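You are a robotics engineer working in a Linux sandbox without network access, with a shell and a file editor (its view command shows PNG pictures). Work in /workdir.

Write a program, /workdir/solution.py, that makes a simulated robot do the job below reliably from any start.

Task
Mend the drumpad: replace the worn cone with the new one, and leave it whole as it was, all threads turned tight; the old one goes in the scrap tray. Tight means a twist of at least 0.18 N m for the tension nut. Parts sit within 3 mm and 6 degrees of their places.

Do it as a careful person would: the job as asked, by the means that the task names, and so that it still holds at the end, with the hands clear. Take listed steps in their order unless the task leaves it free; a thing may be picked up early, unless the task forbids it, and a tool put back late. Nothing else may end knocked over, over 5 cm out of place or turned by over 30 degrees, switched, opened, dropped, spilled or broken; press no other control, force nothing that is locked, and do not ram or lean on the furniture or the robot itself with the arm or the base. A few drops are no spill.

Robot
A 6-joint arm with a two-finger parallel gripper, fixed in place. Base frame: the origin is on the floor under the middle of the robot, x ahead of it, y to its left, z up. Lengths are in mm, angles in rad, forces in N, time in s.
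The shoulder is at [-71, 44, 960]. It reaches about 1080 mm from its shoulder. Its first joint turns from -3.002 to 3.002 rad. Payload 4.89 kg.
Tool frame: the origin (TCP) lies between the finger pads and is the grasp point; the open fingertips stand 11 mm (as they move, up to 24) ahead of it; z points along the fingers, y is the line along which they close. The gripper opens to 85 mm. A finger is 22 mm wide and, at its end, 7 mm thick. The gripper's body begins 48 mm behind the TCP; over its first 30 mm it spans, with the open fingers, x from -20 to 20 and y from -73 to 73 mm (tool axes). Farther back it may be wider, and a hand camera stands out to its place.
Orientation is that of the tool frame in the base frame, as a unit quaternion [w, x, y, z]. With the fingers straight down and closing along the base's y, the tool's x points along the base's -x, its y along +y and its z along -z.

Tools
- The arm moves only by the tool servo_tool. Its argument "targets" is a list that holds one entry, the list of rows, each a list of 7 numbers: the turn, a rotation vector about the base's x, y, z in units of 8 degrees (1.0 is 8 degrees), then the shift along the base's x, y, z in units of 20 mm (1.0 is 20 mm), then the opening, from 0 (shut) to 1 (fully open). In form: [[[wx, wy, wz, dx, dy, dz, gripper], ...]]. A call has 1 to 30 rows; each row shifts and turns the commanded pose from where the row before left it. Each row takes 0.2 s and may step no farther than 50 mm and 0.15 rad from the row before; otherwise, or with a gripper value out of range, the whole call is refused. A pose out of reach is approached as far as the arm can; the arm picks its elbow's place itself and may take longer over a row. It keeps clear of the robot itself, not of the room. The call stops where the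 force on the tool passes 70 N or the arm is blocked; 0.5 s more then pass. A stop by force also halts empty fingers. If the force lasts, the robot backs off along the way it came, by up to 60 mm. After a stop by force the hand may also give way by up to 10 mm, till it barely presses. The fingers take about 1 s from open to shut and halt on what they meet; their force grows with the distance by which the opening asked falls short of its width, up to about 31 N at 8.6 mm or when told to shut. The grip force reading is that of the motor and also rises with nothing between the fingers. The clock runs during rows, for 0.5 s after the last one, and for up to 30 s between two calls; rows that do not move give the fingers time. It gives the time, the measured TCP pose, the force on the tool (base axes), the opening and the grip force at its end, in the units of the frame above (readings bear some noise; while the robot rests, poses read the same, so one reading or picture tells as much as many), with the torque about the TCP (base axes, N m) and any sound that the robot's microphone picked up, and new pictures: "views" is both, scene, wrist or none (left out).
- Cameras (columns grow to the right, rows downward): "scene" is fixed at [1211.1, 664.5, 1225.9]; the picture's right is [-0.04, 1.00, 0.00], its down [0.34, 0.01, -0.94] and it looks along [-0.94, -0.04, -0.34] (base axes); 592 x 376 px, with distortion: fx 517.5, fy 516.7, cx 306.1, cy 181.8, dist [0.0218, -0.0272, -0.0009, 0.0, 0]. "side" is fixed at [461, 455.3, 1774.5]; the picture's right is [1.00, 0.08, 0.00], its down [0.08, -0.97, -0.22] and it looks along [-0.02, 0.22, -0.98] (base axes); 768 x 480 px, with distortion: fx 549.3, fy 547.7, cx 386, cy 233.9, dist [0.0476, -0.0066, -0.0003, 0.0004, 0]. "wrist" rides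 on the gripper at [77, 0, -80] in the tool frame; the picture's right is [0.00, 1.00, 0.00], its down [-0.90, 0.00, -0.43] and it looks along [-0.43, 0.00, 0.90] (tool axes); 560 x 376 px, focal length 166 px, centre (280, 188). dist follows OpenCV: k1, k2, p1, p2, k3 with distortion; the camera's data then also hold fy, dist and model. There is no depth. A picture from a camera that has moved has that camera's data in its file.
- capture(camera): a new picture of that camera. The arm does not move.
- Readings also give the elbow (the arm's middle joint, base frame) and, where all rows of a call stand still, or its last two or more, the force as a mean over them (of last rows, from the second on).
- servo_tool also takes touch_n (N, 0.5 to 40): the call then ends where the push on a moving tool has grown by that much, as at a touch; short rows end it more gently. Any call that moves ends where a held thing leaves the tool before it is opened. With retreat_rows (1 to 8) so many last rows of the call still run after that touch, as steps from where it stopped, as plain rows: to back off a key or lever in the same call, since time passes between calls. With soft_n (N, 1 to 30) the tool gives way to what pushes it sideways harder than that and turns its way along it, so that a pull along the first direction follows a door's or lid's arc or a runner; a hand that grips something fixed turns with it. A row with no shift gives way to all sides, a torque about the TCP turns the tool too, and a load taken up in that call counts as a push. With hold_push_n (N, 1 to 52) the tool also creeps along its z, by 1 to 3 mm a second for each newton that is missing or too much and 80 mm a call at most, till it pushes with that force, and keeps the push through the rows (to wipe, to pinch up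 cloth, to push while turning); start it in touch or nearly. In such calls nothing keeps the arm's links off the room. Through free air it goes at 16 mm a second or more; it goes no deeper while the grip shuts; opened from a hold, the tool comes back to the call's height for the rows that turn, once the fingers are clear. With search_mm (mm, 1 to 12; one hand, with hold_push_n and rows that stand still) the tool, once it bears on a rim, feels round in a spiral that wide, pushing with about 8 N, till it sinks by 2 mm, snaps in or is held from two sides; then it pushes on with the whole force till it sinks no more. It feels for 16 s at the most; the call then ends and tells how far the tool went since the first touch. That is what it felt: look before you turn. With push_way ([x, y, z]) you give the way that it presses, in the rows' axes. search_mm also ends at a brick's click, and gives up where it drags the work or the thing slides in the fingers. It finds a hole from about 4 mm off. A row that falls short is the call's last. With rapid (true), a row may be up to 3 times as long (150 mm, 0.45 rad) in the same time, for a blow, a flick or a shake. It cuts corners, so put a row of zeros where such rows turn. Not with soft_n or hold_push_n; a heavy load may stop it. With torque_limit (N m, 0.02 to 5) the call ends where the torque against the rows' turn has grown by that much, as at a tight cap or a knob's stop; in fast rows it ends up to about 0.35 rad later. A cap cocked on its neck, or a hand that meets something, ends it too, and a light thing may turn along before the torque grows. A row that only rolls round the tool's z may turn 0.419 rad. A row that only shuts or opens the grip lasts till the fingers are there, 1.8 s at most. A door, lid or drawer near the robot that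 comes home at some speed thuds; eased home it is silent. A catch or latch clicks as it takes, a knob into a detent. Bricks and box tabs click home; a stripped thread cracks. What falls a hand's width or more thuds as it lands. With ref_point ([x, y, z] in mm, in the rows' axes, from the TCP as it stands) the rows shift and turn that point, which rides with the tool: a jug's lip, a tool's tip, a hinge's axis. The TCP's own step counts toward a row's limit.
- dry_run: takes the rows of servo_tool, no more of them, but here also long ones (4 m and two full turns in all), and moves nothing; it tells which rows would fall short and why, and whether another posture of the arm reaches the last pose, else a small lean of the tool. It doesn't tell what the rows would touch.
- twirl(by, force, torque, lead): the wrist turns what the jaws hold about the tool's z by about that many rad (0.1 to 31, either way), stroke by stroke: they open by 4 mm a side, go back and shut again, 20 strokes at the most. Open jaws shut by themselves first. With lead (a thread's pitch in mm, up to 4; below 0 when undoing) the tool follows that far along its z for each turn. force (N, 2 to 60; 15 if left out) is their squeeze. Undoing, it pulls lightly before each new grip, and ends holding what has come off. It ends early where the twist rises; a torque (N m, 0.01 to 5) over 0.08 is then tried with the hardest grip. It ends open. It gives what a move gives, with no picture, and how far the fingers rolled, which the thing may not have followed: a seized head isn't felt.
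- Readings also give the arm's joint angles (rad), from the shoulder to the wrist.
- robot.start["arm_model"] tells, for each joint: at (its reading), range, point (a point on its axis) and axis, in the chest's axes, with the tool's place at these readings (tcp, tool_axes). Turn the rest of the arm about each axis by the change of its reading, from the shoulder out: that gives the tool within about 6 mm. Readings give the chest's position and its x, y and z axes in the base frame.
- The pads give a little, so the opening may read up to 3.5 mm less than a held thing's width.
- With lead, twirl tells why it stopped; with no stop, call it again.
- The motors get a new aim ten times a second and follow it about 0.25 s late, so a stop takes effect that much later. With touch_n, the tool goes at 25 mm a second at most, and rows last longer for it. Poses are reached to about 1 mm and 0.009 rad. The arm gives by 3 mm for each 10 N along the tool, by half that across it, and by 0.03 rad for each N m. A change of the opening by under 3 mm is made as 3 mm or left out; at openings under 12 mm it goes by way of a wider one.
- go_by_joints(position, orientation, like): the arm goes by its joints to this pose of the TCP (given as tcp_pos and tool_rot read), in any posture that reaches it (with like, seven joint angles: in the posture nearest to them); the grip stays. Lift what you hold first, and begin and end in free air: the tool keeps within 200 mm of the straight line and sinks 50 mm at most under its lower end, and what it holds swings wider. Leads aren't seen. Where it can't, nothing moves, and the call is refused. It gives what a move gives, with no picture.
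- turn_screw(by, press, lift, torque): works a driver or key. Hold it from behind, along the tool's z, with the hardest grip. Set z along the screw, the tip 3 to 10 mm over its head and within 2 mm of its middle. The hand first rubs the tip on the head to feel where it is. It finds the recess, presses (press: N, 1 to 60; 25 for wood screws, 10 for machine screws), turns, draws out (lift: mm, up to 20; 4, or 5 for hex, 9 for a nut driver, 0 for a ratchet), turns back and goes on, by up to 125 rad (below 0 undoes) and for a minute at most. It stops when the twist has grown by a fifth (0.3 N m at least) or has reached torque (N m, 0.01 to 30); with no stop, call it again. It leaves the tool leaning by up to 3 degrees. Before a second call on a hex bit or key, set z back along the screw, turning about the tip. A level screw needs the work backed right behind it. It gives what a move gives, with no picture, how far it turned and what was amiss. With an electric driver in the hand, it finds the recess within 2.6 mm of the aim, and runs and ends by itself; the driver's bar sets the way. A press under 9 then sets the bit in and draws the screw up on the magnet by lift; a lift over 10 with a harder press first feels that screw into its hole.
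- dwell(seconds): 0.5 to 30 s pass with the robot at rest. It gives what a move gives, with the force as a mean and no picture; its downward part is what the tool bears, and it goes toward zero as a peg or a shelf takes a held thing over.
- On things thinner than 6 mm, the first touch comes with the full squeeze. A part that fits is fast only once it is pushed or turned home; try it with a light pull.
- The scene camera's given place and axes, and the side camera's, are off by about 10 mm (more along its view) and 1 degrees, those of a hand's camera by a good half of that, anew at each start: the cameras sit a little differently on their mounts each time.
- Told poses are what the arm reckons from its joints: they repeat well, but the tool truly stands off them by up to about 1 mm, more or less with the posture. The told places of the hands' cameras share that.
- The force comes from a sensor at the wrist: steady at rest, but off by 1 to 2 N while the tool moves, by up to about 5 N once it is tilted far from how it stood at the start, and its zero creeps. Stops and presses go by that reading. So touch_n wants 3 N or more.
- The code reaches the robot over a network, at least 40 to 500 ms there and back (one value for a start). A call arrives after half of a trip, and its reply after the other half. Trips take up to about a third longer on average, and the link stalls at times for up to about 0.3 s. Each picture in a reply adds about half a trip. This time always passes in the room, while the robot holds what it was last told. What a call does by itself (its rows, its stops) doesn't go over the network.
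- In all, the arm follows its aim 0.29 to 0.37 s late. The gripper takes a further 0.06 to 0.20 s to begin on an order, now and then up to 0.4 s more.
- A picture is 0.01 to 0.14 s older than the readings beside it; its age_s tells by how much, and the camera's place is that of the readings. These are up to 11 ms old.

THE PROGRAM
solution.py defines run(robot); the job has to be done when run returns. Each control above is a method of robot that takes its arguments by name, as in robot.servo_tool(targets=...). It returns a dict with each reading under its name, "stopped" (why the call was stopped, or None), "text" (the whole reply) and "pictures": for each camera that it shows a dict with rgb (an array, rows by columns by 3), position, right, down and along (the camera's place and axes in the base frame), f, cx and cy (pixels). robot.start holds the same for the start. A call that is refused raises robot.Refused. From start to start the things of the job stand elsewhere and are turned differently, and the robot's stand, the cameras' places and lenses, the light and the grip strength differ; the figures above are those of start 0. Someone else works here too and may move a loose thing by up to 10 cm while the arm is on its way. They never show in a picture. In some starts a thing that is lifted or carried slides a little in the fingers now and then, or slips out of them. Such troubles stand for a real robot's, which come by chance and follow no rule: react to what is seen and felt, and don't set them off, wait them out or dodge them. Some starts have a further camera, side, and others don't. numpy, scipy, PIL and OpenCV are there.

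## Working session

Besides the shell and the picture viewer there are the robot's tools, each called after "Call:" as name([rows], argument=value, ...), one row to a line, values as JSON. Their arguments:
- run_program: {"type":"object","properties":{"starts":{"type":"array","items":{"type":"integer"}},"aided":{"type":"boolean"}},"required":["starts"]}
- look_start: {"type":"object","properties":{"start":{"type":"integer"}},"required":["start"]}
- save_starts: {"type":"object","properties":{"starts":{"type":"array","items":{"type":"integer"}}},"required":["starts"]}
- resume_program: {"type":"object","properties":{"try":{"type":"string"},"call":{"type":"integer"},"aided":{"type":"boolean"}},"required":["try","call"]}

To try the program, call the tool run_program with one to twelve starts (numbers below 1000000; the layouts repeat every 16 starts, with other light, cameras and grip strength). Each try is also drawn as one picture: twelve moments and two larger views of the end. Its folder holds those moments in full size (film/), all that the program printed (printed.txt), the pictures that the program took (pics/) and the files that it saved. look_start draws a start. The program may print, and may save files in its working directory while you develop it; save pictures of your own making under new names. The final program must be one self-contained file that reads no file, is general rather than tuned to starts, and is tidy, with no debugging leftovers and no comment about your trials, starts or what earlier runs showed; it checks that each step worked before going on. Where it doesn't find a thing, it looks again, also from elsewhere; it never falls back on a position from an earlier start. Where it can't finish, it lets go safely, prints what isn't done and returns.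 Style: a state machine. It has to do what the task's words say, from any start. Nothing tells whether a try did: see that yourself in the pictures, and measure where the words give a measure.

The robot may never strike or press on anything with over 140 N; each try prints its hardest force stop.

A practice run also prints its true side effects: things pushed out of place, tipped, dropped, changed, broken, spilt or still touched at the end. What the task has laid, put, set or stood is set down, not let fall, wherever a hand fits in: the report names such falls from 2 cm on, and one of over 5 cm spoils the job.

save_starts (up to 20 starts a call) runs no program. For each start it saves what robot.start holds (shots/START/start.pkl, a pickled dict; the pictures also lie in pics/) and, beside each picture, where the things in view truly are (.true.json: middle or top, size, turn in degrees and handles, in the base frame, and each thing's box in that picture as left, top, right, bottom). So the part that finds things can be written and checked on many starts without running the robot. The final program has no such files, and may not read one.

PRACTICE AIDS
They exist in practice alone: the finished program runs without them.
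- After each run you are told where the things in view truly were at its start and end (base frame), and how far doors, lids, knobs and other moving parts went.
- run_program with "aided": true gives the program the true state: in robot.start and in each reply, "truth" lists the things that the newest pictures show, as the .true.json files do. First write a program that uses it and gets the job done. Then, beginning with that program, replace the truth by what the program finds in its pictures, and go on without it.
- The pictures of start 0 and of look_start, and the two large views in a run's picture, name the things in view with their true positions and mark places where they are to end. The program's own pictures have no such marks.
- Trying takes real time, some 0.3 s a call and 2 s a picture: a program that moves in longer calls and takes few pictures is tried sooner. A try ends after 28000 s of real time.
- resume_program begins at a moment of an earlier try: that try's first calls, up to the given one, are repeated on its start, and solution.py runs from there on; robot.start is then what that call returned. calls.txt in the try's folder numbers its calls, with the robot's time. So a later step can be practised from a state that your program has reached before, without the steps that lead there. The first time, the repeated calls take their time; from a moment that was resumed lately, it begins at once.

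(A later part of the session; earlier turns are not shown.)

```bash
cd /workdir && cat src/a_*.py src/b_*.py src/c_*.py
```

```text
"""Mends a mesh drumpad: takes it apart, swaps the worn cone for the new one and builds it up again.

Lengths are in mm and angles in rad. Heights of the parts count from the table top, with the drum whole.
"""
from contextlib import suppress
from copy import copy
from functools import cached_property
from itertools import product

import cv2
import numpy as np
from scipy import ndimage
from scipy.optimize import least_squares
from scipy.spatial.distance import cdist
from scipy.spatial.transform import Rotation

UP = np.array([0.0, 0.0, 1.0])
TAU = 2 * np.pi
THIRDS = np.arange(3) * TAU / 3

PADS = np.array([0.0, 0.0, 18.0])
CAMERA_PLACE = np.array([77.0, 0.0, -80.0])
CAMERA_AXES = np.array([[0.0, 1.0, 0.0], [-0.903, 0.0, -0.43], [-0.43, 0.0, 0.903]]).T

USUAL_TABLE = 740.0
SHELL_RADIUS, SHELL_TOP, SHELL_FLOOR, CUP_FLOOR, CUP_TOP = 76.0, 59.0, 3.0, 21.0, 31.0
HEAD_FOOT, MESH_HEIGHT, SPOT_RADIUS, RIM_BORE, RIM_RADIUS, RIM_TOP = 52.0, 59.6, 13.0, 77.0, 81.3, 69.0
HOOP_FOOT, HOOP_TOP, HOOP_BORE, HOOP_RADIUS = 56.0, 76.0, 82.0, 87.0
EAR_TOP, EAR_RADIUS, HOLE_RADIUS = 60.0, 9.4, 3.7
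STUD_CIRCLE, STUD_TOP, THREAD_LENGTH, PITCH = 100.0, 76.0, 6.0, 1.0
NUT_RADIUS, NUT_LENGTH, NUT_TOP = 12.8, 35.0, 95.0
TRAY_HALF, TRAY_TOP, TRAY_FLOOR = 50.0, 30.0, 4.0
LEAFLET_LEAN, LEAFLET_TOP = 0.505, 270.0

CARRY_HEIGHT, TRAVEL_HEIGHT, SEARCH_HEIGHT, SAFE_HEIGHT = 80.0, 150.0, 240.0, 340.0
TURNING_HEIGHT, TURNING_OPENING = 104.0, 40.0
PINCH_HEIGHT, PINCH_OPENING = 84.2, 30.0
TIGHT = 0.27
FAINT_EDGE = 0.022
MOST_TROUBLES, MOST_STEPS = 16, 400

NUTS = ("first nut", "second nut", "third nut")

# ---------------------------------------------------------------- geometry

def wrap(angle, period=TAU):
    return (angle + period / 2) % period - period / 2


def unit(angle):
    """The level unit vector (or vectors) of a bearing."""
    return np.stack([np.cos(angle), np.sin(angle)], -1)


def bearing(vector):
    return np.arctan2(vector[..., 1], vector[..., 0])


def length(vector):
    return np.linalg.norm(vector, axis=-1)


def at(xy, z):
    """Points in space from level places and heights."""
    xy = np.asarray(xy, float)[..., :2]
    return np.concatenate([xy, np.broadcast_to(z, xy.shape[:-1])[..., None]], -1)


def turn(vector):
    return Rotation.from_rotvec(vector).as_matrix()


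def turn_between(start, end):
    return Rotation.from_matrix(end @ start.T).as_rotvec()


def attitude(heading, tilt=(0.0, 0.0, 0.0)):
    """Tool axes with the fingers down and the camera toward a heading, then tilted by a rotation vector."""
    return turn(tilt) @ turn(UP * heading) @ np.diag([1.0, -1.0, -1.0])


def leaning(heading, lean):
    """Tool axes with the fingers leaning away from the camera's side, their pads still upright."""
    return attitude(heading, at(unit(heading + np.pi / 2), 0.0) * lean)


def split(axes):
    """The heading and the tilt of tool axes."""
    normal = np.cross(-UP, axes[:, 2])
    tilt = normal * np.arctan2(length(normal), -axes[2, 2]) / max(length(normal), 1e-9)
    return bearing((turn(-tilt) @ axes)[:, 0]), tilt


def lean_of(axes):
    return np.arctan2(-axes[2, 0], -axes[2, 2])

# ---------------------------------------------------------------- the arm

class Trouble(Exception):
    """A step did not work."""


class Arm:
    """Moves the tool to absolute poses and keeps track of the pose that the robot aims at."""

    WRIST_LIMIT, STAND_RADIUS = 2.95, 470.0

    def __init__(self, robot):
        self.robot = robot
        self.read(robot.start)
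        self.aim, self.aim_axes = self.place.copy(), self.axes.copy()
        self.opening, self.wary_moves = self.width, 0
        model = robot.start["arm_model"]
        joints = np.array(model["point"]) + robot.start["chest position"]
        across = np.array(model["axis"][1])
        self.base, self.shoulder_z = joints[0, :2], joints[1, 2]
        self.span = length(np.cross(joints[3] - joints[1], across)) + length(np.cross(joints[4] - joints[3], across))
        self.side_step = abs((joints[5] - joints[0]) @ across)
        self.wrist_step = abs((joints[6] - joints[5]) @ model["axis"][5])
        self.hand_length = abs((np.array(model["tcp"]) - model["point"][5]) @ model["axis"][6])

    def read(self, reply):
        w, x, y, z = reply["tool_rot"]
        self.reply = reply
        self.place = np.array(reply["tcp_pos"], float)
        self.axes = Rotation.from_quat([x, y, z, w]).as_matrix()
        self.twist = float(np.array(reply["wrist_torque"]) @ -UP)
        self.width = reply["width"]
        self.squeeze = reply["finger_force"]
        self.wrist = reply["joint angles"][-1]
        self.stopped = reply["stopped"]

    def holds(self):
        return self.width > 3 and self.squeeze > 2

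    def wrist_frame(self, place, axes):
        """The middle of the wrist at a pose, the bearing of the arm's plane and the axis of the last joint but one."""
        wrist = place - self.hand_length * axes[:, 2]
        offset = wrist[:2] - self.base
        swing = bearing(offset) - np.arcsin(self.side_step / max(length(offset), self.side_step + 1.0))
        slope = np.arctan2(axes[:2, 2] @ unit(swing), -axes[2, 2])
        return wrist, swing, at(np.cos(slope) * unit(swing), np.sin(slope))

    def housings(self, place, axes):
        """The middles of the wrist's three housings, the one at the forearm last."""
        wrist, swing, outward = self.wrist_frame(place, axes)
        inner = wrist - self.wrist_step * outward
        return np.array([wrist, inner, inner - self.side_step * at(unit(swing + np.pi / 2), 0.0)])

    def reach_left(self, place, axes):
        return self.span - length(self.housings(place, axes)[2] - at(self.base, self.shoulder_z))

    def wrist_for(self, place, axes):
        inward = -self.wrist_frame(place, axes)[2]
        return np.arctan2(-inward @ axes[:, 1], inward @ axes[:, 0])

    def reaches(self, place, axes, rise):
        """Whether the arm can come down to a pose from some way above it."""
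        off_stand = length(self.wrist_frame(place, axes)[0][:2] - self.base) > self.STAND_RADIUS
        return (off_stand and abs(self.wrist_for(place, axes)) < self.WRIST_LIMIT
                and min(self.reach_left(place, axes), self.reach_left(place + UP * rise, axes)) > 4.5)

    def homeward(self, xy):
        """The heading at which the last joint stands in the middle of its range."""
        return self.wrist_frame(at(xy, 0.0), attitude(0.0))[1] + np.pi

    def heading_for(self, xy, wrist):
        return self.homeward(xy) - wrist

    def within_reach(self, place, axes, spare=6.0):
        """A place, drawn toward the base as far as the arm needs."""
        place = np.array(place, float)
        for _ in range(20):
            if (lacking := spare - self.reach_left(place, axes)) <= 0:
                break
            place[:2] += (lacking + 0.5) * unit(bearing(self.base - place[:2]))
        return place

    def row(self, shift=(0.0, 0.0, 0.0), spin=(0.0, 0.0, 0.0)):
        return [*(np.asarray(spin) / np.radians(8.0)), *(np.asarray(shift) / 20.0), min(self.opening / 85.0, 1.0)]

    def send(self, rows, **options):
        """Runs rows and says whether all of them ran."""
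        for first in range(0, len(rows), 30):
            part = np.array(rows[first:first + 30], float)
            self.read(self.robot.servo_tool(targets=[part.tolist()], **options))
            for row in part:
                self.aim = self.aim + row[3:6] * 20.0
                self.aim_axes = turn(row[:3] * np.radians(8.0)) @ self.aim_axes
            astray = length(self.place - self.aim) > 12 or length(turn_between(self.axes, self.aim_axes)) > 0.1
            if self.stopped or astray or "out of reach" in self.reply["text"]:
                self.aim, self.aim_axes = self.place.copy(), self.axes.copy()
                return False
        return True

    def rows_through(self, poses):
        rows, place, axes = [], self.aim, self.aim_axes
        for next_place, next_axes in poses:
            rows.append(self.row(next_place - place, turn_between(axes, next_axes)))
            place, axes = next_place, next_axes
        return rows

    def line(self, start, goal, step, pivot=(0.0, 0.0, 0.0)):
        """Poses that take a point of the tool along a straight line, turning the way that the last joint allows."""
        (heading, tilt), (goal_heading, goal_tilt) = split(start[1]), split(goal[1])
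        about = wrap(self.homeward(goal[0]) - self.homeward(start[0])) - (self.wrist_for(*goal) - self.wrist_for(*start))
        sweep = about + wrap(goal_heading - heading - about)
        first, last = start[0] + start[1] @ pivot, goal[0] + goal[1] @ pivot
        way = length(last - first) + abs(sweep) * length(np.asarray(pivot))
        count = int(np.ceil(max(way / step, (abs(sweep) + length(goal_tilt - tilt)) / 0.14, 1) - 1e-6))
        parts = np.arange(1, count + 1) / count
        turned = [attitude(heading + sweep * part, tilt + (goal_tilt - tilt) * part) for part in parts]
        places = [self.within_reach(first + (last - first) * part - axes @ pivot, axes, 1.0) for part, axes in zip(parts, turned)]
        return list(zip(places[:-1] + [goal[0]], turned))

    def trust_reading(self):
        """Pulls the aim toward the measured pose; right only while the tool touches nothing."""
        miss, twist = self.place - self.aim, turn_between(self.aim_axes, self.axes)
        self.aim = self.aim + miss * np.where(np.abs(miss) > 1.2, 0.9, 0.4)
        self.aim_axes = turn(twist * np.where(np.abs(twist) > 0.012, 0.9, 0.3)) @ self.aim_axes

    def follow(self, poses):
        """A move through free air. A wary one goes slowly and ends at a touch."""
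        options, self.wary_moves = {"touch_n": 25.0} if self.wary_moves > 0 else {}, self.wary_moves - 1
        if not self.send(self.rows_through(poses), **options):
            raise Trouble("a move ended early: %s" % (self.stopped or "out of reach"))
        self.trust_reading()

    def move(self, place, axes=None, step=35.0):
        goal = np.asarray(place, float), self.aim_axes if axes is None else axes
        self.follow(self.line((self.aim, self.aim_axes), goal, step))

    def settle(self, place, axes, tolerance=0.5, angle=0.01):
        """A move that is repeated until the measured pose agrees."""
        for _ in range(4):
            if length((self.place - place) * (1, 1, 0.4)) < tolerance and length(turn_between(self.axes, axes)) < angle:
                return
            self.move(place, axes)

    def swing(self, place, axes):
        """A move along an arc round the base, which keeps the arm off the robot's stand."""
        poses = self.line((self.aim, self.aim_axes), (place, axes), 30.0)
        start, goal = self.aim[:2] - self.base, place[:2] - self.base
        parts = np.arange(1, len(poses) + 1) / len(poses)
        radii = length(start) + (length(goal) - length(start)) * parts
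        arc = self.base + radii[:, None] * unit(bearing(start) + wrap(bearing(goal) - bearing(start)) * parts)
        self.follow([(at(xy, pose[0][2]), pose[1]) for xy, pose in zip(arc, poses)])

    def feel(self, z, force=4.0, step=1.5, along=UP):
        """A slow move up or down along a line; says whether it ended at a touch."""
        count = int(np.ceil(max(abs(z - self.aim[2]) / step, 1)))
        return not self.send([self.row(along / along[2] * (z - self.aim[2]) / count)] * count, touch_n=force)

    def roll(self, angle, rise=0.0, pace=0.41, first=(), **options):
        """Turns the hand about the upright through the TCP, clockwise from above, after some first rows."""
        pace = pace if length(split(self.aim_axes)[1]) < 0.03 else min(pace, 0.145)
        count = int(np.ceil(max(abs(angle) / pace, 1)))
        return self.send([*first] + [self.row(UP * rise / count, -UP * angle / count)] * count, **options)

    def grip_row(self, opening):
        self.opening = opening
        return self.row()

    def grip(self, opening):
        self.send([self.grip_row(opening)])

    def rest(self):
        """Stands still for a steady reading."""
        self.send([self.row()] * 2)
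```

```bash
cd /workdir && cat src/d_*.py src/e_*.py
```

```text
# ---------------------------------------------------------------- pictures

def fingertips(width):
    """How far the fingertips stand ahead of the TCP."""
    return 23.5 - 12.5 * (width / 85.0) ** 2.2


class View:
    """A picture with its camera. A mount is a correction of the camera: a shift and a turn in its own axes."""

    def __init__(self, picture, mount=None, width=None):
        self.rgb = np.ascontiguousarray(picture["rgb"], np.float32)
        self.light = np.log(self.rgb.mean(2) + 12.0)
        self.told_place = np.array(picture["position"], float)
        self.told_axes = np.array([picture[name] for name in ("right", "down", "along")], float).T
        self.focal = np.array([picture["f"], picture.get("fy", picture["f"])])
        self.middle = np.array([picture["cx"], picture["cy"]])
        self.dist = picture.get("dist", np.zeros(5))
        self.remount(np.zeros(6) if mount is None else mount)
        self.clear = np.ones(self.light.shape, np.float32)
        if width is not None:
            self.hide_fingers(width)

    def remount(self, mount):
        self.place = self.told_place + self.told_axes @ mount[:3]
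        self.axes = self.told_axes @ turn(mount[3:])

    def within(self, origin, axes):
        """The same view in the frame of a thing."""
        other = copy(self)
        other.place, other.axes = (self.place - origin) @ axes, axes.T @ self.axes
        return other

    def hide_fingers(self, width):
        """Marks the part of a wrist picture that the gripper covers."""
        half, tip = width / 2, fingertips(width)
        for side in (-1, 1):
            self.hide([(x, side * y, z) for x in (-12, 12) for y in (half - 1.5, half + 9) for z in (tip + 1, tip - 40)])
            self.hide([(x, side * y, z) for x in (-12, 20)
                       for y, z in ((half + 1, tip - 38), (half + 25, tip - 44), (half / 4 + 70, -95), (6, -95))])
        self.hide([(x, y, z) for x in (-12, 36) for y in (-40, 40) for z in (-57, -85)])

    def hide(self, tool_points):
        local = (np.array(tool_points, float) - CAMERA_PLACE) @ CAMERA_AXES
        self.clear[self.cover(self.told_place + local @ self.told_axes.T)] = 0.0

    def cover(self, points):
        """The pixels that a convex thing covers."""
        mask = np.zeros(self.light.shape, np.uint8)
        return cv2.fillConvexPoly(mask, cv2.convexHull(np.round(self.pixels(points)).astype(np.int32)), 1) > 0

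    def pixels(self, points):
        local = (points - self.place) @ self.axes
        depth = np.maximum(local[..., 2], 1.0)
        x, y = np.clip(local[..., 0] / depth, -2, 2), np.clip(local[..., 1] / depth, -2, 2)
        k1, k2, p1, p2, k3 = self.dist
        r2 = np.minimum(x * x + y * y, 1.0)
        gain = 1 + r2 * (k1 + r2 * (k2 + r2 * k3))
        bent = np.stack([x * gain + 2 * p1 * x * y + p2 * (r2 + 2 * x * x),
                         y * gain + 2 * p2 * x * y + p1 * (r2 + 2 * y * y)], -1)
        return bent * self.focal + self.middle - 0.5

    def on_level(self, pixels, z):
        """Where the rays of wrist camera pixels meet a level plane."""
        rays = at((pixels + 0.5 - self.middle) / self.focal, 1.0) @ self.axes.T
        return self.place + rays * ((z - self.place[2]) / np.minimum(rays[..., 2], -1e-3))[..., None]

    def sample(self, image, points, beyond=0.0):
        """An image's values at points in space."""
        pixels = self.pixels(points).astype(np.float32).reshape(-1, points.shape[-2], 2)
        values = cv2.remap(image, pixels, None, cv2.INTER_LINEAR, borderMode=cv2.BORDER_CONSTANT, borderValue=beyond)
        return values.reshape(points.shape[:-1] + image.shape[2:])

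    def sees(self, points):
        return self.sample(self.clear, points) > 0.99

    @cached_property
    def edges(self):
        """The edges as a field of vectors at twice their normals' angle, about 1 long on any clear edge."""
        colour = cv2.GaussianBlur(np.log(self.rgb + 25.0), (0, 0), 0.7)
        down, right = np.gradient(colour, axis=(0, 1))
        field = np.dstack([(right ** 2 - down ** 2).mean(2), (2 * right * down).mean(2)])
        scale = cv2.dilate(length(field), np.ones((5, 5))) + FAINT_EDGE ** 2
        return (field * (cv2.erode(self.clear, np.ones((3, 3))) / scale)[..., None]).astype(np.float32)

    def on_edges(self, ends):
        """How well strokes lie along edges, from -1 to 1. Their ends are pixels, in rows of strokes."""
        edges = cv2.remap(self.edges, ends.mean(2).astype(np.float32), None, cv2.INTER_LINEAR)
        return -np.sum(edges * unit(2 * bearing(ends[:, :, 1] - ends[:, :, 0])), axis=-1)

    def light_at(self, points):
        """The light at points in space, nan where they aren't seen."""
        return self.sample(np.where(self.clear > 0, self.light, np.nan).astype(np.float32), points, np.nan)

    def erase(self, strokes):
        """Takes the edges along some strokes out."""
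        lines = np.round(self.pixels(strokes)).astype(np.int32)
        self.edges[cv2.polylines(np.zeros(self.light.shape, np.uint8), lines, False, 1, 2) > 0] = 0.0


def grid(centre, half, step):
    """Level places on a square grid, rows along y and columns along x."""
    ticks = np.arange(-round(half / step), round(half / step) + 1) * step
    return np.stack(np.meshgrid(ticks, ticks), -1) + np.asarray(centre)[:2]


def shifted(image, offset):
    """An image of a grid, read at an offset in cells."""
    matrix = np.array([[1, 0, -offset[0]], [0, 1, -offset[1]]], np.float32)
    return cv2.warpAffine(image, matrix, image.shape[1::-1], borderValue=np.nan)


def peak(score, places):
    index = np.unravel_index(np.argmax(score), score.shape)
    return places[index], float(score[index])


def ring_score(view, places, z):
    """How much each place of a grid looks like the middle of a dark hoop round a light mesh."""
    step = places[0, 1, 0] - places[0, 0, 0]
    light = view.light_at(at(places, z))
    inside = cv2.GaussianBlur(light, (3, 3), 0)
    contrasts = []
    for way in unit(np.arange(20) * TAU / 20) / step:
        ring = np.fmin(shifted(light, way * (HOOP_RADIUS - 4)), shifted(light, way * (HOOP_RADIUS - 1)))
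        contrasts.append(np.minimum(shifted(inside, way * 62), shifted(inside, way * 32)) - ring)
    contrasts = np.sort(np.nan_to_num(np.minimum(contrasts, 0.9)), axis=0)
    return np.maximum(contrasts[1:10].mean(0), 0.0)


def circle(centre, radius, angles):
    return at(centre[:2] + np.asarray(radius)[..., None] * unit(angles), centre[2])


def all_round(count):
    return np.arange(count) * TAU / count


def outline(view, ring, span):
    """Pixels on a ring's outline, within a span of where it is expected, with their weights.

    A ring is a level circle: centre, radius, kind and side. The kind is "lighter" or "darker" (on the outside),
    "either", or "line" for a thin dark stroke. The side is 1 for the part toward the camera, -1 for the rest, 0 for all.
    """
    centre, radius, kind, side = ring
    angles = all_round(144 if radius > 40 else 48)
    pixel = max((centre - view.place) @ view.axes[:, 2], 30.0) / view.focal[0]
    reach = int(3 * span / pixel) + 9
    points = circle(centre, radius + np.arange(-reach, reach + 1)[None, :] * pixel / 3, angles[:, None])
    light = ndimage.gaussian_filter1d(view.sample(view.light, points), 0.7, axis=0, mode="wrap")
    order = 2 if kind == "line" else 1
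    strength = ndimage.gaussian_filter1d(light, 2.4, axis=1, order=order)[:, 8:-8] * 3 ** order
    strength = {"darker": -strength, "either": np.abs(strength)}.get(kind, strength)
    rays, best = np.arange(len(angles)), 1 + np.argmax(strength[:, 1:-1], axis=1)
    before, top, after = (strength[rays, best + k] for k in (-1, 0, 1))
    good = (top > 0.012) & (top > before) & (top > after) & view.sees(points).all(1)
    good &= side * (unit(angles) @ (view.place - centre)[:2] - radius) >= 0
    part = (before - after) / (2 * np.minimum(before + after - 2 * top, -1e-9))
    found = points[rays, best + 8] + part[:, None] * (points[rays, best + 9] - points[rays, best + 8])
    return view.pixels(found[good]), np.sqrt(np.minimum(top[good] / 0.06, 1.0) / len(angles))


def misfit(view, ring, pixels):
    """How far outline pixels lie off a ring, in pixels, with strays toned down."""
    centre, radius = ring[:2]
    points = view.on_level(pixels, centre[2])
    off = (length(points[:, :2] - centre[:2]) - radius) * view.focal[0] / ((points - view.place) @ view.axes[:, 2])
    return off / (1 + (off / 0.5) ** 2) ** 0.25


def contrast(kind, inner, middle, outer):
    """How much the light across an outline looks like a kind of outline."""
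    step = np.minimum(inner, outer) - middle if kind == "line" else outer - inner
    return np.nan_to_num(np.clip({"darker": -step, "either": np.abs(step)}.get(kind, step), -0.1, 0.22))


def circle_score(view, places, z, radius, kind, least_gap=0.0):
    """How clearly a circle's outline shows round each place of a grid."""
    step = places[0, 1, 0] - places[0, 0, 0]
    gap = max(1.2 * ((at(places.mean((0, 1)), z) - view.place) @ view.axes[:, 2]) / view.focal[0], step, least_gap)
    light = view.light_at(at(places, z))
    return sum(contrast(kind, *(shifted(light, way * (radius + k * gap)) for k in (-1, 0, 1))) for way in unit(all_round(24)) / step) / 24


def find_spot(view, near, z, half):
    """The middle of a head whose mesh is at z, by the hoop and then by the small circle, and how clear the hoop is."""
    places = grid(near, half + 100, 2.0)
    rough, score = peak(ring_score(view, places, z + 13) * (length(places - near[:2]) < half), places)
    places = grid(rough, 30, 0.5)
    return peak(circle_score(view, places, z, SPOT_RADIUS, "line") * (length(places - rough) < 12), places)[0], score


class RingFit:
    """Fits values to the outlines of rings in some views. Subclasses give the rings and the views for the values."""

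    def __init__(self, views, guess, spread):
        self.views, self.guess, self.spread = views, np.array(guess, float), np.array(spread, float)
        self.values, self.marks = self.guess.copy(), []

    def seen_from(self, values):
        return self.views

    def refine(self, spans, count=None):
        for span in spans:
            self.solve([(v, r, *outline(view, ring, span)) for v, view in enumerate(self.seen_from(self.values))
                        for r, ring in enumerate(self.rings(self.values)[:count])])
        return self

    def misfits(self, values):
        views, rings = self.seen_from(values), self.rings(values)
        return [misfit(views[v], rings[r], pixels) for v, r, pixels, _ in self.marks]

    def solve(self, marks):
        def residuals(change):
            values = self.guess + change * self.spread
            return np.concatenate([off * mark[3] for off, mark in zip(self.misfits(values), marks)] + [change * 0.1])

        self.marks = marks
        self.values = self.guess + least_squares(residuals, (self.values - self.guess) / self.spread).x * self.spread

    def support(self, *rings):
        """The share of some rings' outline that shows where the fit puts it, as a mean over the views."""
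        return sum(np.sum(mark[3][np.abs(off) < 0.55] ** 2)
                   for off, mark in zip(self.misfits(self.values), self.marks) if mark[1] in rings) / len(self.views)


def head_rings(origin):
    """The rings of the hoop and the head, over the point of the table under the drum's middle."""
    return [(origin + UP * MESH_HEIGHT, SPOT_RADIUS, "line", 0),
            (origin + UP * HOOP_TOP, HOOP_RADIUS, "lighter", -1), (origin + UP * RIM_TOP, RIM_RADIUS, "darker", -1)]


def best_third(score, places, centre, angles):
    """The bearing at which three places on the circle of studs score best together."""
    cells = (centre + STUD_CIRCLE * unit(angles[:, None] + THIRDS) - places[0, 0]) / (places[0, 1, 0] - places[0, 0, 0])
    return angles[np.argmax(ndimage.map_coordinates(score, cells.T[::-1], order=1).sum(0))]


class DrumFit(RingFit):
    """The wrist camera's mount (6 values), the foot of the drum (3) and the bearing of a nut, from several sides."""

    def __init__(self, views, foot):
        super().__init__(views, [0] * 6 + [*foot, 0], [6, 6, 6, 0.012, 0.012, 0.012, 30, 30, 30, 0.1])
        spots = [head_rings(at(find_spot(view, foot, foot[2] + MESH_HEIGHT, 40)[0], foot[2]))[0] for view in views]
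        self.solve([(v, 0, *outline(view, spot, 2.0)) for v, (view, spot) in enumerate(zip(views, spots))])
        self.refine((3.0, 2.0), 3)
        places = grid(self.values[6:8], 125, 0.7)
        score = sum(circle_score(view, places, self.values[8] + NUT_TOP, NUT_RADIUS, "either") for view in views)
        self.guess[9] = self.values[9] = best_third(score, places, self.values[6:8], all_round(720)[:240])
        self.refine((2.5, 1.5, 1.2))

    def seen_from(self, values):
        for view in self.views:
            view.remount(values[:6])
        return self.views

    def rings(self, values):
        tops = circle(values[6:9] + UP * NUT_TOP, STUD_CIRCLE, values[9] + THIRDS)
        return head_rings(values[6:9]) + [(top, NUT_RADIUS, "either", 0) for top in tops]

    def set_table(self, z):
        """Takes a felt height of the table; the pictures alone can't tell it from the camera's height."""
        self.guess[8] = self.values[8] = z
        self.spread[8] = 0.003
        self.solve(self.marks)
        self.refine((1.5,))


class PoseFit(RingFit):
    """The pose of a thing that has rings round its own axis: the place of a pivot (3 values) and its tilt (2)."""

    def __init__(self, own_rings, views, middle, axes, pivot, spread):
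        tilt = split(axes @ np.diag([1.0, -1.0, -1.0]))[1]
        super().__init__(views, [*pivot, *tilt[:2]], spread)
        self.own_rings, self.lever, self.level_axes = own_rings, turn(-tilt) @ (middle - pivot), turn(-tilt) @ axes

    def frame(self, values):
        tilt = turn(at(values[3:], 0.0))
        return values[:3] + tilt @ self.lever, tilt @ self.level_axes

    def seen_from(self, values):
        return [view.within(*self.frame(values)) for view in self.views]

    def rings(self, values):
        return self.own_rings
```

```bash
cd /workdir && cat src/f_*.py
```

```text
# ---------------------------------------------------------------- the things

def posts(xy, radius, top):
    """Upright cylinders that stand for a thing when poses are planned: x, y, radius and the z of the top."""
    xy = np.reshape(xy, (-1, 2))
    return np.column_stack([xy, np.broadcast_to(radius, len(xy)), np.broadcast_to(top, len(xy))])


def strokes_of(curves):
    return np.vstack([np.stack([curve[:-1], curve[1:]], 1) for curve in curves])


def closed_ring(radius, height):
    return at(radius * unit(np.linspace(0, TAU, int(min(2.5 * radius, 70)) + 4)), height)


class Thing:
    """A rigid thing at a pose. Subclasses give its contour as short strokes and points on its outside, in its own axes."""

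    colour = None

    def __init__(self, name, middle=(0.0, 0.0, 0.0), way=0.0):
        self.name, self.middle, self.axes = name, np.array(middle, float), turn(UP * way)

    def posed(self, middle, axes):
        other = copy(self)
        other.middle, other.axes = middle, axes
        return other

    @property
    def tilt(self):
        return np.arccos(np.clip(self.axes[2, 2], -1, 1))

    @property
    def way(self):
        """The bearing of the x axis; a thing that is not upright leans that way."""
        return bearing(self.axes[:, 1]) - np.pi / 2

    def parts(self):
        return [self]

    def points(self):
        return self.middle + self.outside() @ self.axes.T

    def strokes(self, view):
        return self.middle + self.contour((view.place - self.middle) @ self.axes) @ self.axes.T

    def match(self, views, shifts=np.zeros((1, 3))):
        """How well the contour lies on edges, with the thing shifted by each of some vectors."""
        score, total = np.zeros(len(shifts)), 0.0
        for view in views:
            strokes = self.strokes(view)
            ends = view.pixels(strokes[view.sees(strokes).all(1)]).astype(np.float32)
            if len(ends):
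                steps = ends[:, 1] - ends[:, 0]
                moves = (view.pixels(self.middle + shifts) - view.pixels(self.middle)).astype(np.float32)
                edges = cv2.remap(view.edges, ends.mean(1) + moves[:, None], None, cv2.INTER_LINEAR)
                score -= np.tensordot(edges, unit(2 * bearing(steps)) * length(steps)[:, None], 2)
                total += length(steps).sum()
        return score / np.sqrt((total + 30) * 100 * len(views))

    def adjusted(self, views, half, step, turns=(0.0,)):
        """The best match nearby, shifted on the level and turned, with its score."""
        shifts = at(grid((0, 0), half, step).reshape(-1, 2), 0.0)
        turned = [turn(UP * change) @ self.axes for change in turns]
        scores = np.array([self.posed(self.middle, axes).match(views, shifts) for axes in turned])
        row, column = np.unravel_index(np.argmax(scores), scores.shape)
        return self.posed(self.middle + shifts[column], turned[row]), float(scores[row, column])


class Tray(Thing):
    colour, CLEAR, FAINT = "red", 0.3, 0.25

    @staticmethod
    def rim(half):
        ways = unit(np.linspace(0, TAU, 73))
        return at(half * ways / np.sum(ways ** 12, 1)[:, None] ** (1 / 12), TRAY_TOP)

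    def contour(self, eye):
        return strokes_of([self.rim(TRAY_HALF), self.rim(TRAY_HALF - 3)])

    def outside(self):
        return self.rim(TRAY_HALF - 2)

    def posts(self):
        return posts(self.points()[:, :2], 4, self.middle[2] + TRAY_TOP)

    def contains(self, point):
        return np.abs((point - self.middle) @ self.axes)[:2].max() < TRAY_HALF - 6

    def recognised(self, views, place, half):
        tray = self.posed(place, np.eye(3)).adjusted(views, half, 2.0, all_round(96)[:24])[0]
        return tray.adjusted(views, 3, 0.5, np.arange(-3, 4) * 0.02)


class Piece(Thing):
    """A small turned part that rests at one of some tilts.

    Its profile gives radius and height from the foot up. A hold gives, for one of those tilts, a height on the
    piece's axis, the place of that point between the pads, the width there and the leans of the hand, the best first.
    """

    def __init__(self, name, colour=None):
        super().__init__(name)
        self.colour = colour
        self.radii, self.heights = np.array(self.PROFILE).T
        self.half = self.heights[-1] / 2

    def resting(self, place, tilt=0.0, way=0.0):
        lowest = np.min((self.heights - self.half) * np.cos(tilt) - self.radii * np.sin(tilt))
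        return self.posed(place - UP * lowest, turn(UP * way) @ turn([0.0, tilt, 0.0]))

    def resting_tilt(self):
        return min(self.HOLDS, key=lambda tilt: abs(tilt - self.tilt))

    def lies(self):
        return 0 < self.resting_tilt() < np.pi

    def is_endwise(self, tool_axes):
        """Whether fingers would close on its two ends."""
        return abs(self.axes[:, 2] @ tool_axes[:, 1]) > 0.5

    def point(self, height):
        return self.middle + self.axes[:, 2] * (height - self.half)

    def outside(self):
        return np.vstack([at(radius * unit(all_round(12)), height - self.half) for radius, height in self.PROFILE])

    def posts(self):
        middles = np.array([self.point(height) for height in self.heights])
        return posts(middles[:, :2], self.radii + 1, middles[:, 2] + self.radii * np.sin(self.tilt))

    def contour(self, eye):
        eye = eye + UP * self.half
        curves = [closed_ring(*rim) for rim in self.RIMS]
        for (r0, h0), (r1, h1) in zip(self.PROFILE, self.PROFILE[1:]):
            cosine = (r0 + (r1 - r0) / max(h1 - h0, 1e-6) * (eye[2] - h0)) / max(length(eye[:2]), 1e-6)
            for side in (-1, 1) if abs(cosine) < 1 and h1 > h0 else ():
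                way = unit(bearing(eye) + side * np.arccos(cosine))
                curves.append(np.linspace(at(r0 * way, h0), at(r1 * way, h1), int((h1 - h0) / 2.5) + 2))
        strokes = strokes_of(curves)
        middles = strokes.mean(1, keepdims=True)
        rays = middles + (eye - middles) / length(eye - middles)[..., None] * np.arange(1.5, 44, 1.5)[:, None]
        hidden = length(rays[..., :2]) < np.interp(rays[..., 2], self.heights, self.radii, 0, 0) - 0.6
        return strokes[~hidden.any(1)] - UP * self.half

    def fitted(self, views, half):
        turns = np.arange(-3, 4) if self.lies() else np.zeros(1)
        return self.adjusted(views, half, 1.0, turns * 0.1)[0].adjusted(views, 1.5, 0.25, turns * 0.03)

    def recognised(self, views, place, half):
        """The resting pose near a place that matches best, with its score."""
        poses = [self.resting(place, tilt) for tilt in self.HOLDS]
        rough = [pose.adjusted(views, half, 1.5, all_round(24 if pose.lies() else 1))[0] for pose in poses]
        return max((piece.fitted(views, 3) for piece in rough), key=lambda found: found[1])


class Nut(Piece):
    PROFILE = ((7.1, 0.0), (7.1, 24.0), (NUT_RADIUS, 24.0), (NUT_RADIUS, NUT_LENGTH))
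    RIMS = ((3.0, 0.0), PROFILE[0], *PROFILE[2:])
    HOLDS = {0.0: (38.0, (0.0, 0.0, 0.0), 25.6, (0.0, 0.14, 0.28, -0.14, -0.28, 0.4, -0.4)),
             1.33: (29.5, (-3.0, 0.0, 15.0), 25.6, (-0.84, -0.72, -0.95, -0.62, -0.3, 0.0, 0.3)),
             np.pi / 2: (29.5, (-3.0, 0.0, 15.0), 25.6, (-0.84, -0.95, -0.72, -0.62, -0.3, 0.0, 0.3)),
             np.pi: (7.5, (-5.0, 0.0, 17.7), 14.2, (0.7, 0.62, 0.3, 0.0, -0.3))}
    LET_GO_TILTS, OPENING, SQUEEZE, CLEAR, FAINT = (0.0, 0.1, 1.55), 46.0, 0.0, 0.2, 0.12


class Cone(Piece):
    PROFILE = RIMS = ((17.5, 0.0), (17.5, 17.0), (5.0, 36.0))
    HOLDS = {0.0: (12.0, (0.0, 0.0, 16.0), 27.0, (0.0, 0.12, 0.22, 0.35, -0.22, 0.5, -0.35, -0.5)),
             np.pi / 2: (10.0, (-3.0, 0.0, 11.5), 27.0, (-0.84, -0.72, -0.6, -0.3, 0.0, 0.3)),
             2.15: (10.0, (-3.0, 0.0, 11.5), 27.0, (-0.95, -0.6, -0.3, 0.0, 0.3))}
    LET_GO_TILTS, OPENING, SQUEEZE, CLEAR, FAINT = (0.0, 0.3, 0.55, np.pi / 2), 50.0, 23.0, 0.25, 0.2


class Round(Thing):
    """The head, the hoop or both. The middle is that of the mesh, and the x axis points at an ear.

    An outline gives height, radius, kind and side of a ring. The wall, between two radii, is where the fingers pinch.
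    """

    CLEAR, FAINT = 0.8, 0.5

    def __init__(self, middle, axes):
        self.name, self.middle, self.axes = type(self).__name__.lower(), middle, axes

    def own_ears(self):
        return at(STUD_CIRCLE * unit(self.EARS), EAR_TOP - MESH_HEIGHT)

    def own_rings(self):
        return [(UP * (height - MESH_HEIGHT), *rest) for height, *rest in self.OUTLINES]

    def contour(self, eye):
        return strokes_of([centre + closed_ring(radius, 0.0) for centre, radius, _, _ in self.own_rings()])

    def outside(self):
        mesh = closed_ring(45.0, 0.0)[::4] if self.MESH else np.empty((0, 3))
        return np.vstack([closed_ring(HOOP_RADIUS, self.FOOT - MESH_HEIGHT), mesh, self.own_ears() * 1.1 - UP * 4])

    def ears(self):
        return self.middle + self.own_ears() @ self.axes.T

    def posts(self):
        rim, ears = self.middle + closed_ring(np.mean(self.WALL), self.TOP - MESH_HEIGHT) @ self.axes.T, self.ears()
        mesh = posts(self.middle[:2], RIM_BORE, self.middle[2])[:self.MESH]
        return np.vstack([posts(rim[:, :2], 6, rim[:, 2]), posts(ears[:, :2], 10, ears[:, 2]), mesh])

    def covers(self, thing):
        own = self.posts()
        return (cdist(thing.points()[:, :2], own[:, :2]) - own[:, 2]).min() < 3

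    def sits_at(self, other, tilt=0.03):
        """Whether this is where another part is; the turn counts if both have ears."""
        turned = len(self.EARS) and len(other.EARS) and abs(wrap(self.way - other.way, TAU / 3)) > 0.05
        return length(self.middle - other.middle) < 3.2 and length(self.axes[:, 2] - other.axes[:, 2]) < tilt and not turned

    def outline_scores(self, views, middles, axes, width=1.3):
        """How clearly the outlines show, some pixels wide, at each of many poses near this one."""
        scores = np.zeros(len(middles))
        for view, (centre, radius, kind, side) in product(views, self.own_rings()):
            eye, angles = (view.place - self.middle) @ self.axes - centre, all_round(48 if radius > 40 else 20)
            angles = angles[side * (unit(angles) @ eye[:2] - radius) >= 0]
            if len(angles):
                own = circle(centre, radius + np.array([[-1], [0], [1]]) * width * length(eye) / view.focal[0], angles)
                scores += contrast(kind, *(view.light_at(middles[:, None] + points @ axes.swapaxes(1, 2)) for points in own)).sum(1)
        return scores

    def fitted(self, views, spread, pivot=None):
        """The pose that fits the outlines best, and how much of them shows there. The spread is that of a pivot."""
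        fit = PoseFit(self.own_rings(), views, self.middle, self.axes, self.middle if pivot is None else pivot, spread).refine((2.5, 1.5, 1.2))
        return self.posed(*fit.frame(fit.values)), fit.support(*range(len(self.OUTLINES)))

    def with_ears(self, views):
        """The same pose, turned about its axis to where the ears show that the wall doesn't hide."""
        if not len(self.EARS):
            return self
        turns, scores = all_round(1800) - TAU / 6, 0.0
        ears = at(STUD_CIRCLE * unit(turns), EAR_TOP - MESH_HEIGHT)
        strokes = ears[:, None, None] + strokes_of([closed_ring(HOLE_RADIUS, 0.0), closed_ring(EAR_RADIUS, 0.0)])
        for view in (view.within(self.middle, self.axes) for view in views):
            in_sight = np.sum((ears - view.place)[:, :2] * unit(turns), axis=1) < view.place[2] / 2
            scores += (view.on_edges(view.pixels(strokes)).sum(1) * in_sight).reshape(3, -1).sum(0)
        expected = np.abs(turns[:600]) < 0.06
        return self.posed(self.middle, self.axes @ turn(UP * turns[np.argmax(scores * (1 + 0.4 * expected))]))

    def closed_in_on(self, views, middle):
        """The pose near a middle that shows best, by drawing poses at random round the best ones so far."""
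        chance, best, spread = np.random.default_rng(0), np.array([[*middle, 0.0, 0.0]]), np.array([*[self.SLACK] * 3, 0.25, 0.25])
        for narrow in 0.7 ** np.arange(9):
            values = chance.choice(best, 1500) + chance.normal(size=(1500, 5)) * spread * narrow
            middles, axes = values[:, :3], turn(at(values[:, 3:], 0.0)) @ turn(UP * self.way)
            order = np.argsort(-self.posed(middle, self.axes).outline_scores(views, middles, axes, 1.3 + 1.5 * narrow))
            best = values[order[:30]]
        return self.posed(middles[order[0]], axes[order[0]])

    def recognised(self, views, place, half):
        """The pose near a place that fits best, flat or leaning, with its score."""
        height, radius, gap, step = self.DARK_RING
        places, levels = grid(place, half + radius + 8, step), place[2] + np.arange(4, 100, 8)
        scores = np.array([sum(circle_score(view, places, z + height - MESH_HEIGHT, radius, "line", gap) for view in views) for z in levels])
        scores *= length(places - place[:2]) < half
        peaks = np.argwhere(scores == ndimage.maximum_filter(scores, (5, 15, 15)))
        middles = [at(places[row, column], levels[level]) for level, row, column in peaks[np.argsort(-scores[tuple(peaks.T)])[:3]]]
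        seeds = [self] + [self.closed_in_on(views, middle) for middle in middles]
        part, support = max((seed.fitted(views, [4, 4, 4, 0.05, 0.05]) for seed in seeds), key=lambda found: found[1])
        return part.with_ears(views), support

    def pinches(self):
        """The grasps on the wall, each with its flaw: the camera is not over an ear, or the fingers slant, worst if that dips the camera."""
        for angle, side in product(all_round(24), (-1, 1)):
            heading, tip = angle + side * np.pi / 2, at(np.mean(self.WALL) * unit(angle), PINCH_HEIGHT - MESH_HEIGHT - fingertips(0))
            for lean in {0.0, round(-lean_of(self.axes @ attitude(heading)), 1)}:
                axes = leaning(heading, lean)
                place = tip + UP * 11 * abs(np.sin(lean)) - axes[:, 2] * fingertips(0)
                yield (-place @ axes, axes.T), abs(wrap(angle + side * np.pi / 6, TAU / 3)) + max(2.8 * lean, -1.2 * lean)

    def fits_grip(self, width):
        return abs(width - np.ptp(self.WALL)) < 2.2


class Head(Round):
    OUTLINES = ((MESH_HEIGHT, SPOT_RADIUS, "line", 0), (RIM_TOP, RIM_BORE, "either", -1), (RIM_TOP, RIM_RADIUS, "either", -1))
    FOOT, TOP, WALL, MESH, EARS = HEAD_FOOT, RIM_TOP, (RIM_BORE, RIM_RADIUS), True, THIRDS[:0]
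    DARK_RING, SLACK = (MESH_HEIGHT, SPOT_RADIUS, 0.0, 1.0), 3.0


class Hoop(Round):
    OUTLINES = ((HOOP_TOP, HOOP_BORE, "lighter", -1), (HOOP_TOP, HOOP_BORE, "darker", 1),
                (HOOP_TOP, HOOP_RADIUS, "either", -1), (HOOP_TOP, HOOP_RADIUS, "darker", 1))
    FOOT, TOP, WALL, MESH, EARS = HOOP_FOOT, HOOP_TOP, (HOOP_BORE, HOOP_RADIUS), False, THIRDS
    DARK_RING, SLACK = (HOOP_TOP - 3, 84.5, 9.0, 2.0), 10.0


class Stack(Hoop):
    """The head with the hoop on it."""

    OUTLINES = (*Hoop.OUTLINES, Head.OUTLINES[0], (RIM_TOP, RIM_RADIUS, "darker", -1))
    FOOT, WALL, MESH = HEAD_FOOT, (RIM_BORE, HOOP_RADIUS), True

    def parts(self):
        return [Head(self.middle, self.axes), Hoop(self.middle, self.axes)]
```

```bash
cd /workdir && cat src/g_*.py
```

```text
# ---------------------------------------------------------------- the bench

def find_leaflet(views, centre, table, bearings):
    """The stud behind which the leaflet leans, the distance of its foot and its slant, by where the views agree."""
    across, heights = np.meshgrid(np.arange(-160, 161, 4.0), np.arange(24, 170, 4.0))

    def agreement(plane):
        back, foot, slant = plane
        depth = foot + slant * across + LEAFLET_LEAN * heights
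        points = at(centre + across[..., None] * unit(back - np.pi / 2) + depth[..., None] * unit(back), table + heights)
        details = []
        for view in views:
            light = view.sample(view.light, points)
            detail = cv2.GaussianBlur(light, (0, 0), 1.0) - cv2.GaussianBlur(light, (0, 0), 3.0)
            details.append(np.clip(detail, -0.1, 0.1) * cv2.erode(view.sees(points).astype(np.uint8), np.ones((7, 7))))
        return np.mean(np.sum(details, 0) ** 2 - np.sum(np.square(details), 0))

    back, foot, slant = max(product(bearings, np.arange(112, 260, 7.0), (-0.06, 0.0, 0.06)), key=agreement)
    return max(product([back], foot + np.arange(-6, 7, 2.0), slant + np.arange(-3, 4) * 0.02), key=agreement)


def find_edge(views, centre, table, way):
    """How far the table top goes on from the drum in one direction, as far as the views show."""
    along, outward = np.meshgrid(np.arange(-280, 281, 4.0), np.arange(130, 380, 2.0))
    points = at(centre + outward[..., None] * unit(way) + along[..., None] * unit(way + np.pi / 2), table)
    steps = []
    for view in views:
        colour, seen = cv2.GaussianBlur(np.log(view.sample(view.rgb, points) + 12), (1, 3), 0), view.sees(points)
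        steps.append(np.where(seen[4:] & seen[:-4], length(colour[4:] - colour[:-4]), np.nan))
    strength = np.ma.median(np.ma.masked_invalid(np.hstack(steps)), axis=1).filled(0.0)
    return outward[2 + np.argmax(strength), 0] if strength.max() > max(0.1, 3 * np.median(strength)) else outward[-1, 0]


def hand_points(opening):
    """Points on the outside of the fingers, their links, the gripper's body and the camera, in the tool frame."""
    half, tip = opening / 2, fingertips(opening)
    sections = [(tip, 11, half + 7), (tip - 16, 11, half + 9), (tip - 30, 12, half + 12), (tip - 39, 19, half + 24),
                (tip - 54, 20, half / 2 + 47), (-48, 20, 73), (-70, 20, 73)]
    fingers = [(x * thick, side * (half + (wide - half) * part), z) for z, thick, wide in sections
               for x in (-1, 0, 1) for side in (-1, 1) for part in (0, 0.5, 1)]
    ring = unit(all_round(12))
    body = [at(radius * ring, z) for radius, z in ((40, -62.0), (50, -74.0), (50, -100.0), (50, -130.0), (55, -190.0))]
    return np.vstack([fingers, *body,
                      at(CAMERA_PLACE[:2] + 16 * ring, -66.0), at(CAMERA_PLACE[:2] + 30 * ring, -86.0)])


class Bench:
    """The table, the drum's shell, the leaflet that leans behind it and the things whose places are known."""

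    def __init__(self, fit, views):
        self.centre, self.table = fit.values[6:8].copy(), fit.values[8]
        self.back, self.foot, self.slant = find_leaflet(views, self.centre, self.table, fit.values[9] + THIRDS)
        self.left, self.front, self.right = (find_edge(views, self.centre, self.table, self.back + k * np.pi / 2) for k in (1, 2, 3))
        ring = circle(self.point(self.centre), np.array([[140.0], [160.0], [180.0]]), all_round(60))
        tints = [(np.log(view.sample(view.rgb, ring) + 12) - view.sample(view.light, ring)[..., None])[view.sees(ring)] for view in views]
        self.cast = np.median(np.vstack(tints), axis=0)
        self.build()

    def build(self):
        centre, table, ways = self.centre, self.table, unit(self.back + THIRDS)
        self.frame = np.array([unit(self.back - np.pi / 2), unit(self.back)]).T
        self.studs = dict(zip(NUTS, centre + STUD_CIRCLE * ways))
        self.seat = Stack(self.point(centre, MESH_HEIGHT), turn(UP * self.back))
        self.things, self.decoys = {}, []
        self.posts = {"cup": posts(centre, 21, table + CUP_TOP), "shell": np.vstack([
            posts(centre + 73 * unit(all_round(60)), 4, table + SHELL_TOP),
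            posts([self.beside(x, -100) for x in (-18, 0, 18)], 16, table + 8),
            posts([self.beside(x, 0) for x in range(-60, 61, 12)], 12, table + CUP_FLOOR - 3),
            posts(centre + 86 * ways, 13, table + 46), posts(centre + STUD_CIRCLE * ways, 9, table + HEAD_FOOT),
            posts(centre + STUD_CIRCLE * ways, 4, table + STUD_TOP)])}

    def put(self, thing):
        self.things[thing.name], self.posts[thing.name] = thing, thing.posts()

    def remove(self, name):
        self.posts.pop(name, None)
        return self.things.pop(name, None)

    def shun(self, xy):
        """Keeps things from being put at a place again."""
        self.posts["shunned"] = np.vstack([self.posts.get("shunned", np.empty((0, 4))), posts(xy[:2], 10, self.table + 5)])

    def taken(self, thing):
        """Whether a piece's place is that of a known piece, or of something that only looks like one."""
        others = [*self.things.values(), *self.decoys]
        return isinstance(thing, Piece) and any(isinstance(other, Piece) and length(other.middle - thing.middle) < 20 for other in others)

    def hides(self, thing, view):
        return self.gaps(np.linspace(thing.middle, view.place, 60), (thing.name, "cup", "shunned")).min() < 0

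    def on_stud(self, name, rise):
        return Nut(name).resting(self.point(self.studs[name], NUT_TOP - NUT_LENGTH + rise))

    def in_cup(self, cone):
        return cone.resting(self.point(self.centre, CUP_FLOOR))

    def laid(self, part, xy, way):
        return part.posed(self.point(xy, MESH_HEIGHT - part.FOOT), turn(UP * way))

    def lies_flat(self, part):
        return part.sits_at(self.laid(part, part.middle, part.way), 0.04)

    def settled(self, part):
        """A round part's pose, made exact if it is on its seat or flat on the table."""
        if part.sits_at(self.seat):
            return part.posed(self.seat.middle, self.seat.axes)
        return self.laid(part, part.middle, part.way) if self.lies_flat(part) else part

    def point(self, xy, height=0.0):
        return at(xy, self.table + height)

    def beside(self, right, back):
        return self.centre + self.frame @ (right, back)

    def before_leaflet(self, points, height=0.0):
        x, y = np.moveaxis((points[..., :2] - self.centre) @ self.frame, -1, 0)
        return self.foot + self.slant * x + LEAFLET_LEAN * height - y

    def inset(self, points):
        """How far places lie inside the table's edges."""
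        x, y = np.moveaxis((points[..., :2] - self.centre) @ self.frame, -1, 0)
        return np.minimum(np.minimum(self.left + x, self.right - x), self.front + y)

    def gaps(self, points, skip=()):
        """How far each point in space is from the nearest thing."""
        others = np.vstack([posts(self.centre, 0, 0)] + [these for name, these in self.posts.items() if name not in skip])
        heights = points[:, 2] - self.table
        apart = cdist(points[:, :2], others[:, :2]) - others[:, 2]
        leaflet = np.maximum(0.89 * self.before_leaflet(points, heights), heights - LEAFLET_TOP)
        return np.minimum(np.maximum(apart, points[:, 2:] - others[:, 3]).min(1), leaflet)

    def floor(self, xy):
        """The point of whatever bears a small thing at a level place."""
        head, tray = self.things.get("stack", self.things.get("head")), self.things.get("tray")
        if head and length(xy[:2] - head.middle[:2]) < RIM_RADIUS:
            return at(xy, head.middle[2])
        if length(xy[:2] - self.centre) < SHELL_RADIUS:
            return self.point(xy, CUP_FLOOR if length(xy[:2] - self.centre) < 16 else SHELL_FLOOR)
        return self.point(xy, TRAY_FLOOR if tray and tray.contains(self.point(xy)) else 0.0)

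    def spots(self, radius, inset, skip=(), hollow=False):
        """Places on the table, away from its corners, with the gap that a disc or a ring would have to all else there."""
        def gap(xy):
            return np.minimum(self.gaps(self.point(xy), skip), length(xy - self.centre) - SHELL_RADIUS)

        places = grid(self.centre, 330, 10.0).reshape(-1, 2)
        places = places[(self.inset(places) > inset) & (length(places - self.beside(-self.left, -self.front)) > radius + 20)]
        gaps = np.min([gap(places + radius * way) for way in unit(all_round(48))], axis=0) - 3 if hollow else gap(places) - radius
        free = gaps > 4
        if "tray" in self.things and not hollow:
            free &= length(places - self.things["tray"].middle[:2]) > TRAY_HALF
        return places[free], gaps[free]

    def uncovered(self, view):
        """The pixels that show none of the things whose places are known."""
        mask = ~view.cover(circle(self.point(self.centre), SHELL_RADIUS, all_round(24)))
        for x, y, radius, top in np.vstack(list(self.posts.values())):
            mask &= ~view.cover(np.vstack([circle(at((x, y), z), radius + 4, all_round(8)) for z in (self.table, top + 2)]))
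        return mask & ~view.cover(self.things["tray"].points()) if "tray" in self.things else mask

    def bare(self, view):
        """The pixels that show the table top, but for things whose places aren't known."""
        points = view.on_level(np.moveaxis(np.indices(view.light.shape)[::-1], 0, -1), self.table)
        return (self.inset(points) > 7) & (self.before_leaflet(points) > 6) & self.uncovered(view)

    def changes(self, before, view):
        """How much new detail each pixel shows, against an earlier view from the same pose."""
        old, new = (cv2.GaussianBlur(np.log(each.rgb + 25), (0, 0), 0.8) for each in (before, view))
        excess = np.maximum(new - cv2.dilate(old, np.ones((3, 3))), cv2.erode(old, np.ones((3, 3))) - new).max(2)
        return np.clip(excess - 0.03, 0.0, 0.12) * length(view.edges) * self.uncovered(view)

    def tinted(self, view, colour):
        red, green, blue = np.moveaxis(np.log(view.rgb + 12) - self.cast, 2, 0)
        return {"blue": (blue - red > 0.3) & (blue - green > 0.1),
                "red": (red - green > 0.35) & (red - 2 * green + blue > 0.25),
                "ochre": (green - blue > 0.25) & (2 * green > red + blue)}[colour]

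    def intruder(self, view, place):
        """A coloured thing that shows near a place at which the table should be bare, or None."""
        near = view.cover(circle(place, 70.0, all_round(16))) & self.bare(view) & (view.clear > 0)
        return next((thing for thing in self.things.values() if thing.colour and np.sum(self.tinted(view, thing.colour) & near) > 300), None)

    def peaks(self, views, marks, blur):
        """The places on the table at which the marked pixels of some views meet, the clearest first."""
        places = grid(self.centre, 400, 2.0)
        signs = sum(view.sample(mark.astype(np.float32) * view.clear, self.point(places, 18.0)) for view, mark in zip(views, marks))
        signs = ndimage.gaussian_filter(signs * (self.inset(places) > 0) * (self.before_leaflet(places) > 0), blur)
        peaks = (signs == ndimage.maximum_filter(signs, 15)) & (signs > 0.15 * signs.max())
        return places[peaks][np.argsort(-signs[peaks])]

    def leads(self, thing, views):
        """Places near which a thing may be, each with how far round it to look."""
        if isinstance(thing, Round):
            return [(self.point(thing.middle), 200)]
        marks = [self.tinted(view, thing.colour) if thing.colour else length(view.edges) * self.bare(view) for view in views]
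        if isinstance(thing, Tray):
            return [(self.point(xy), 20) for xy in self.peaks(views, marks, 14)[:6]]
        found = [(self.floor(xy), 20) for xy in (thing.middle, *self.peaks(views, marks, 4)[:6])]
        holders = [(self.floor(self.things[name].middle), half) for name, half in (("stack", 66), ("tray", 36)) if name in self.things]
        return found if thing.colour else found + holders
```

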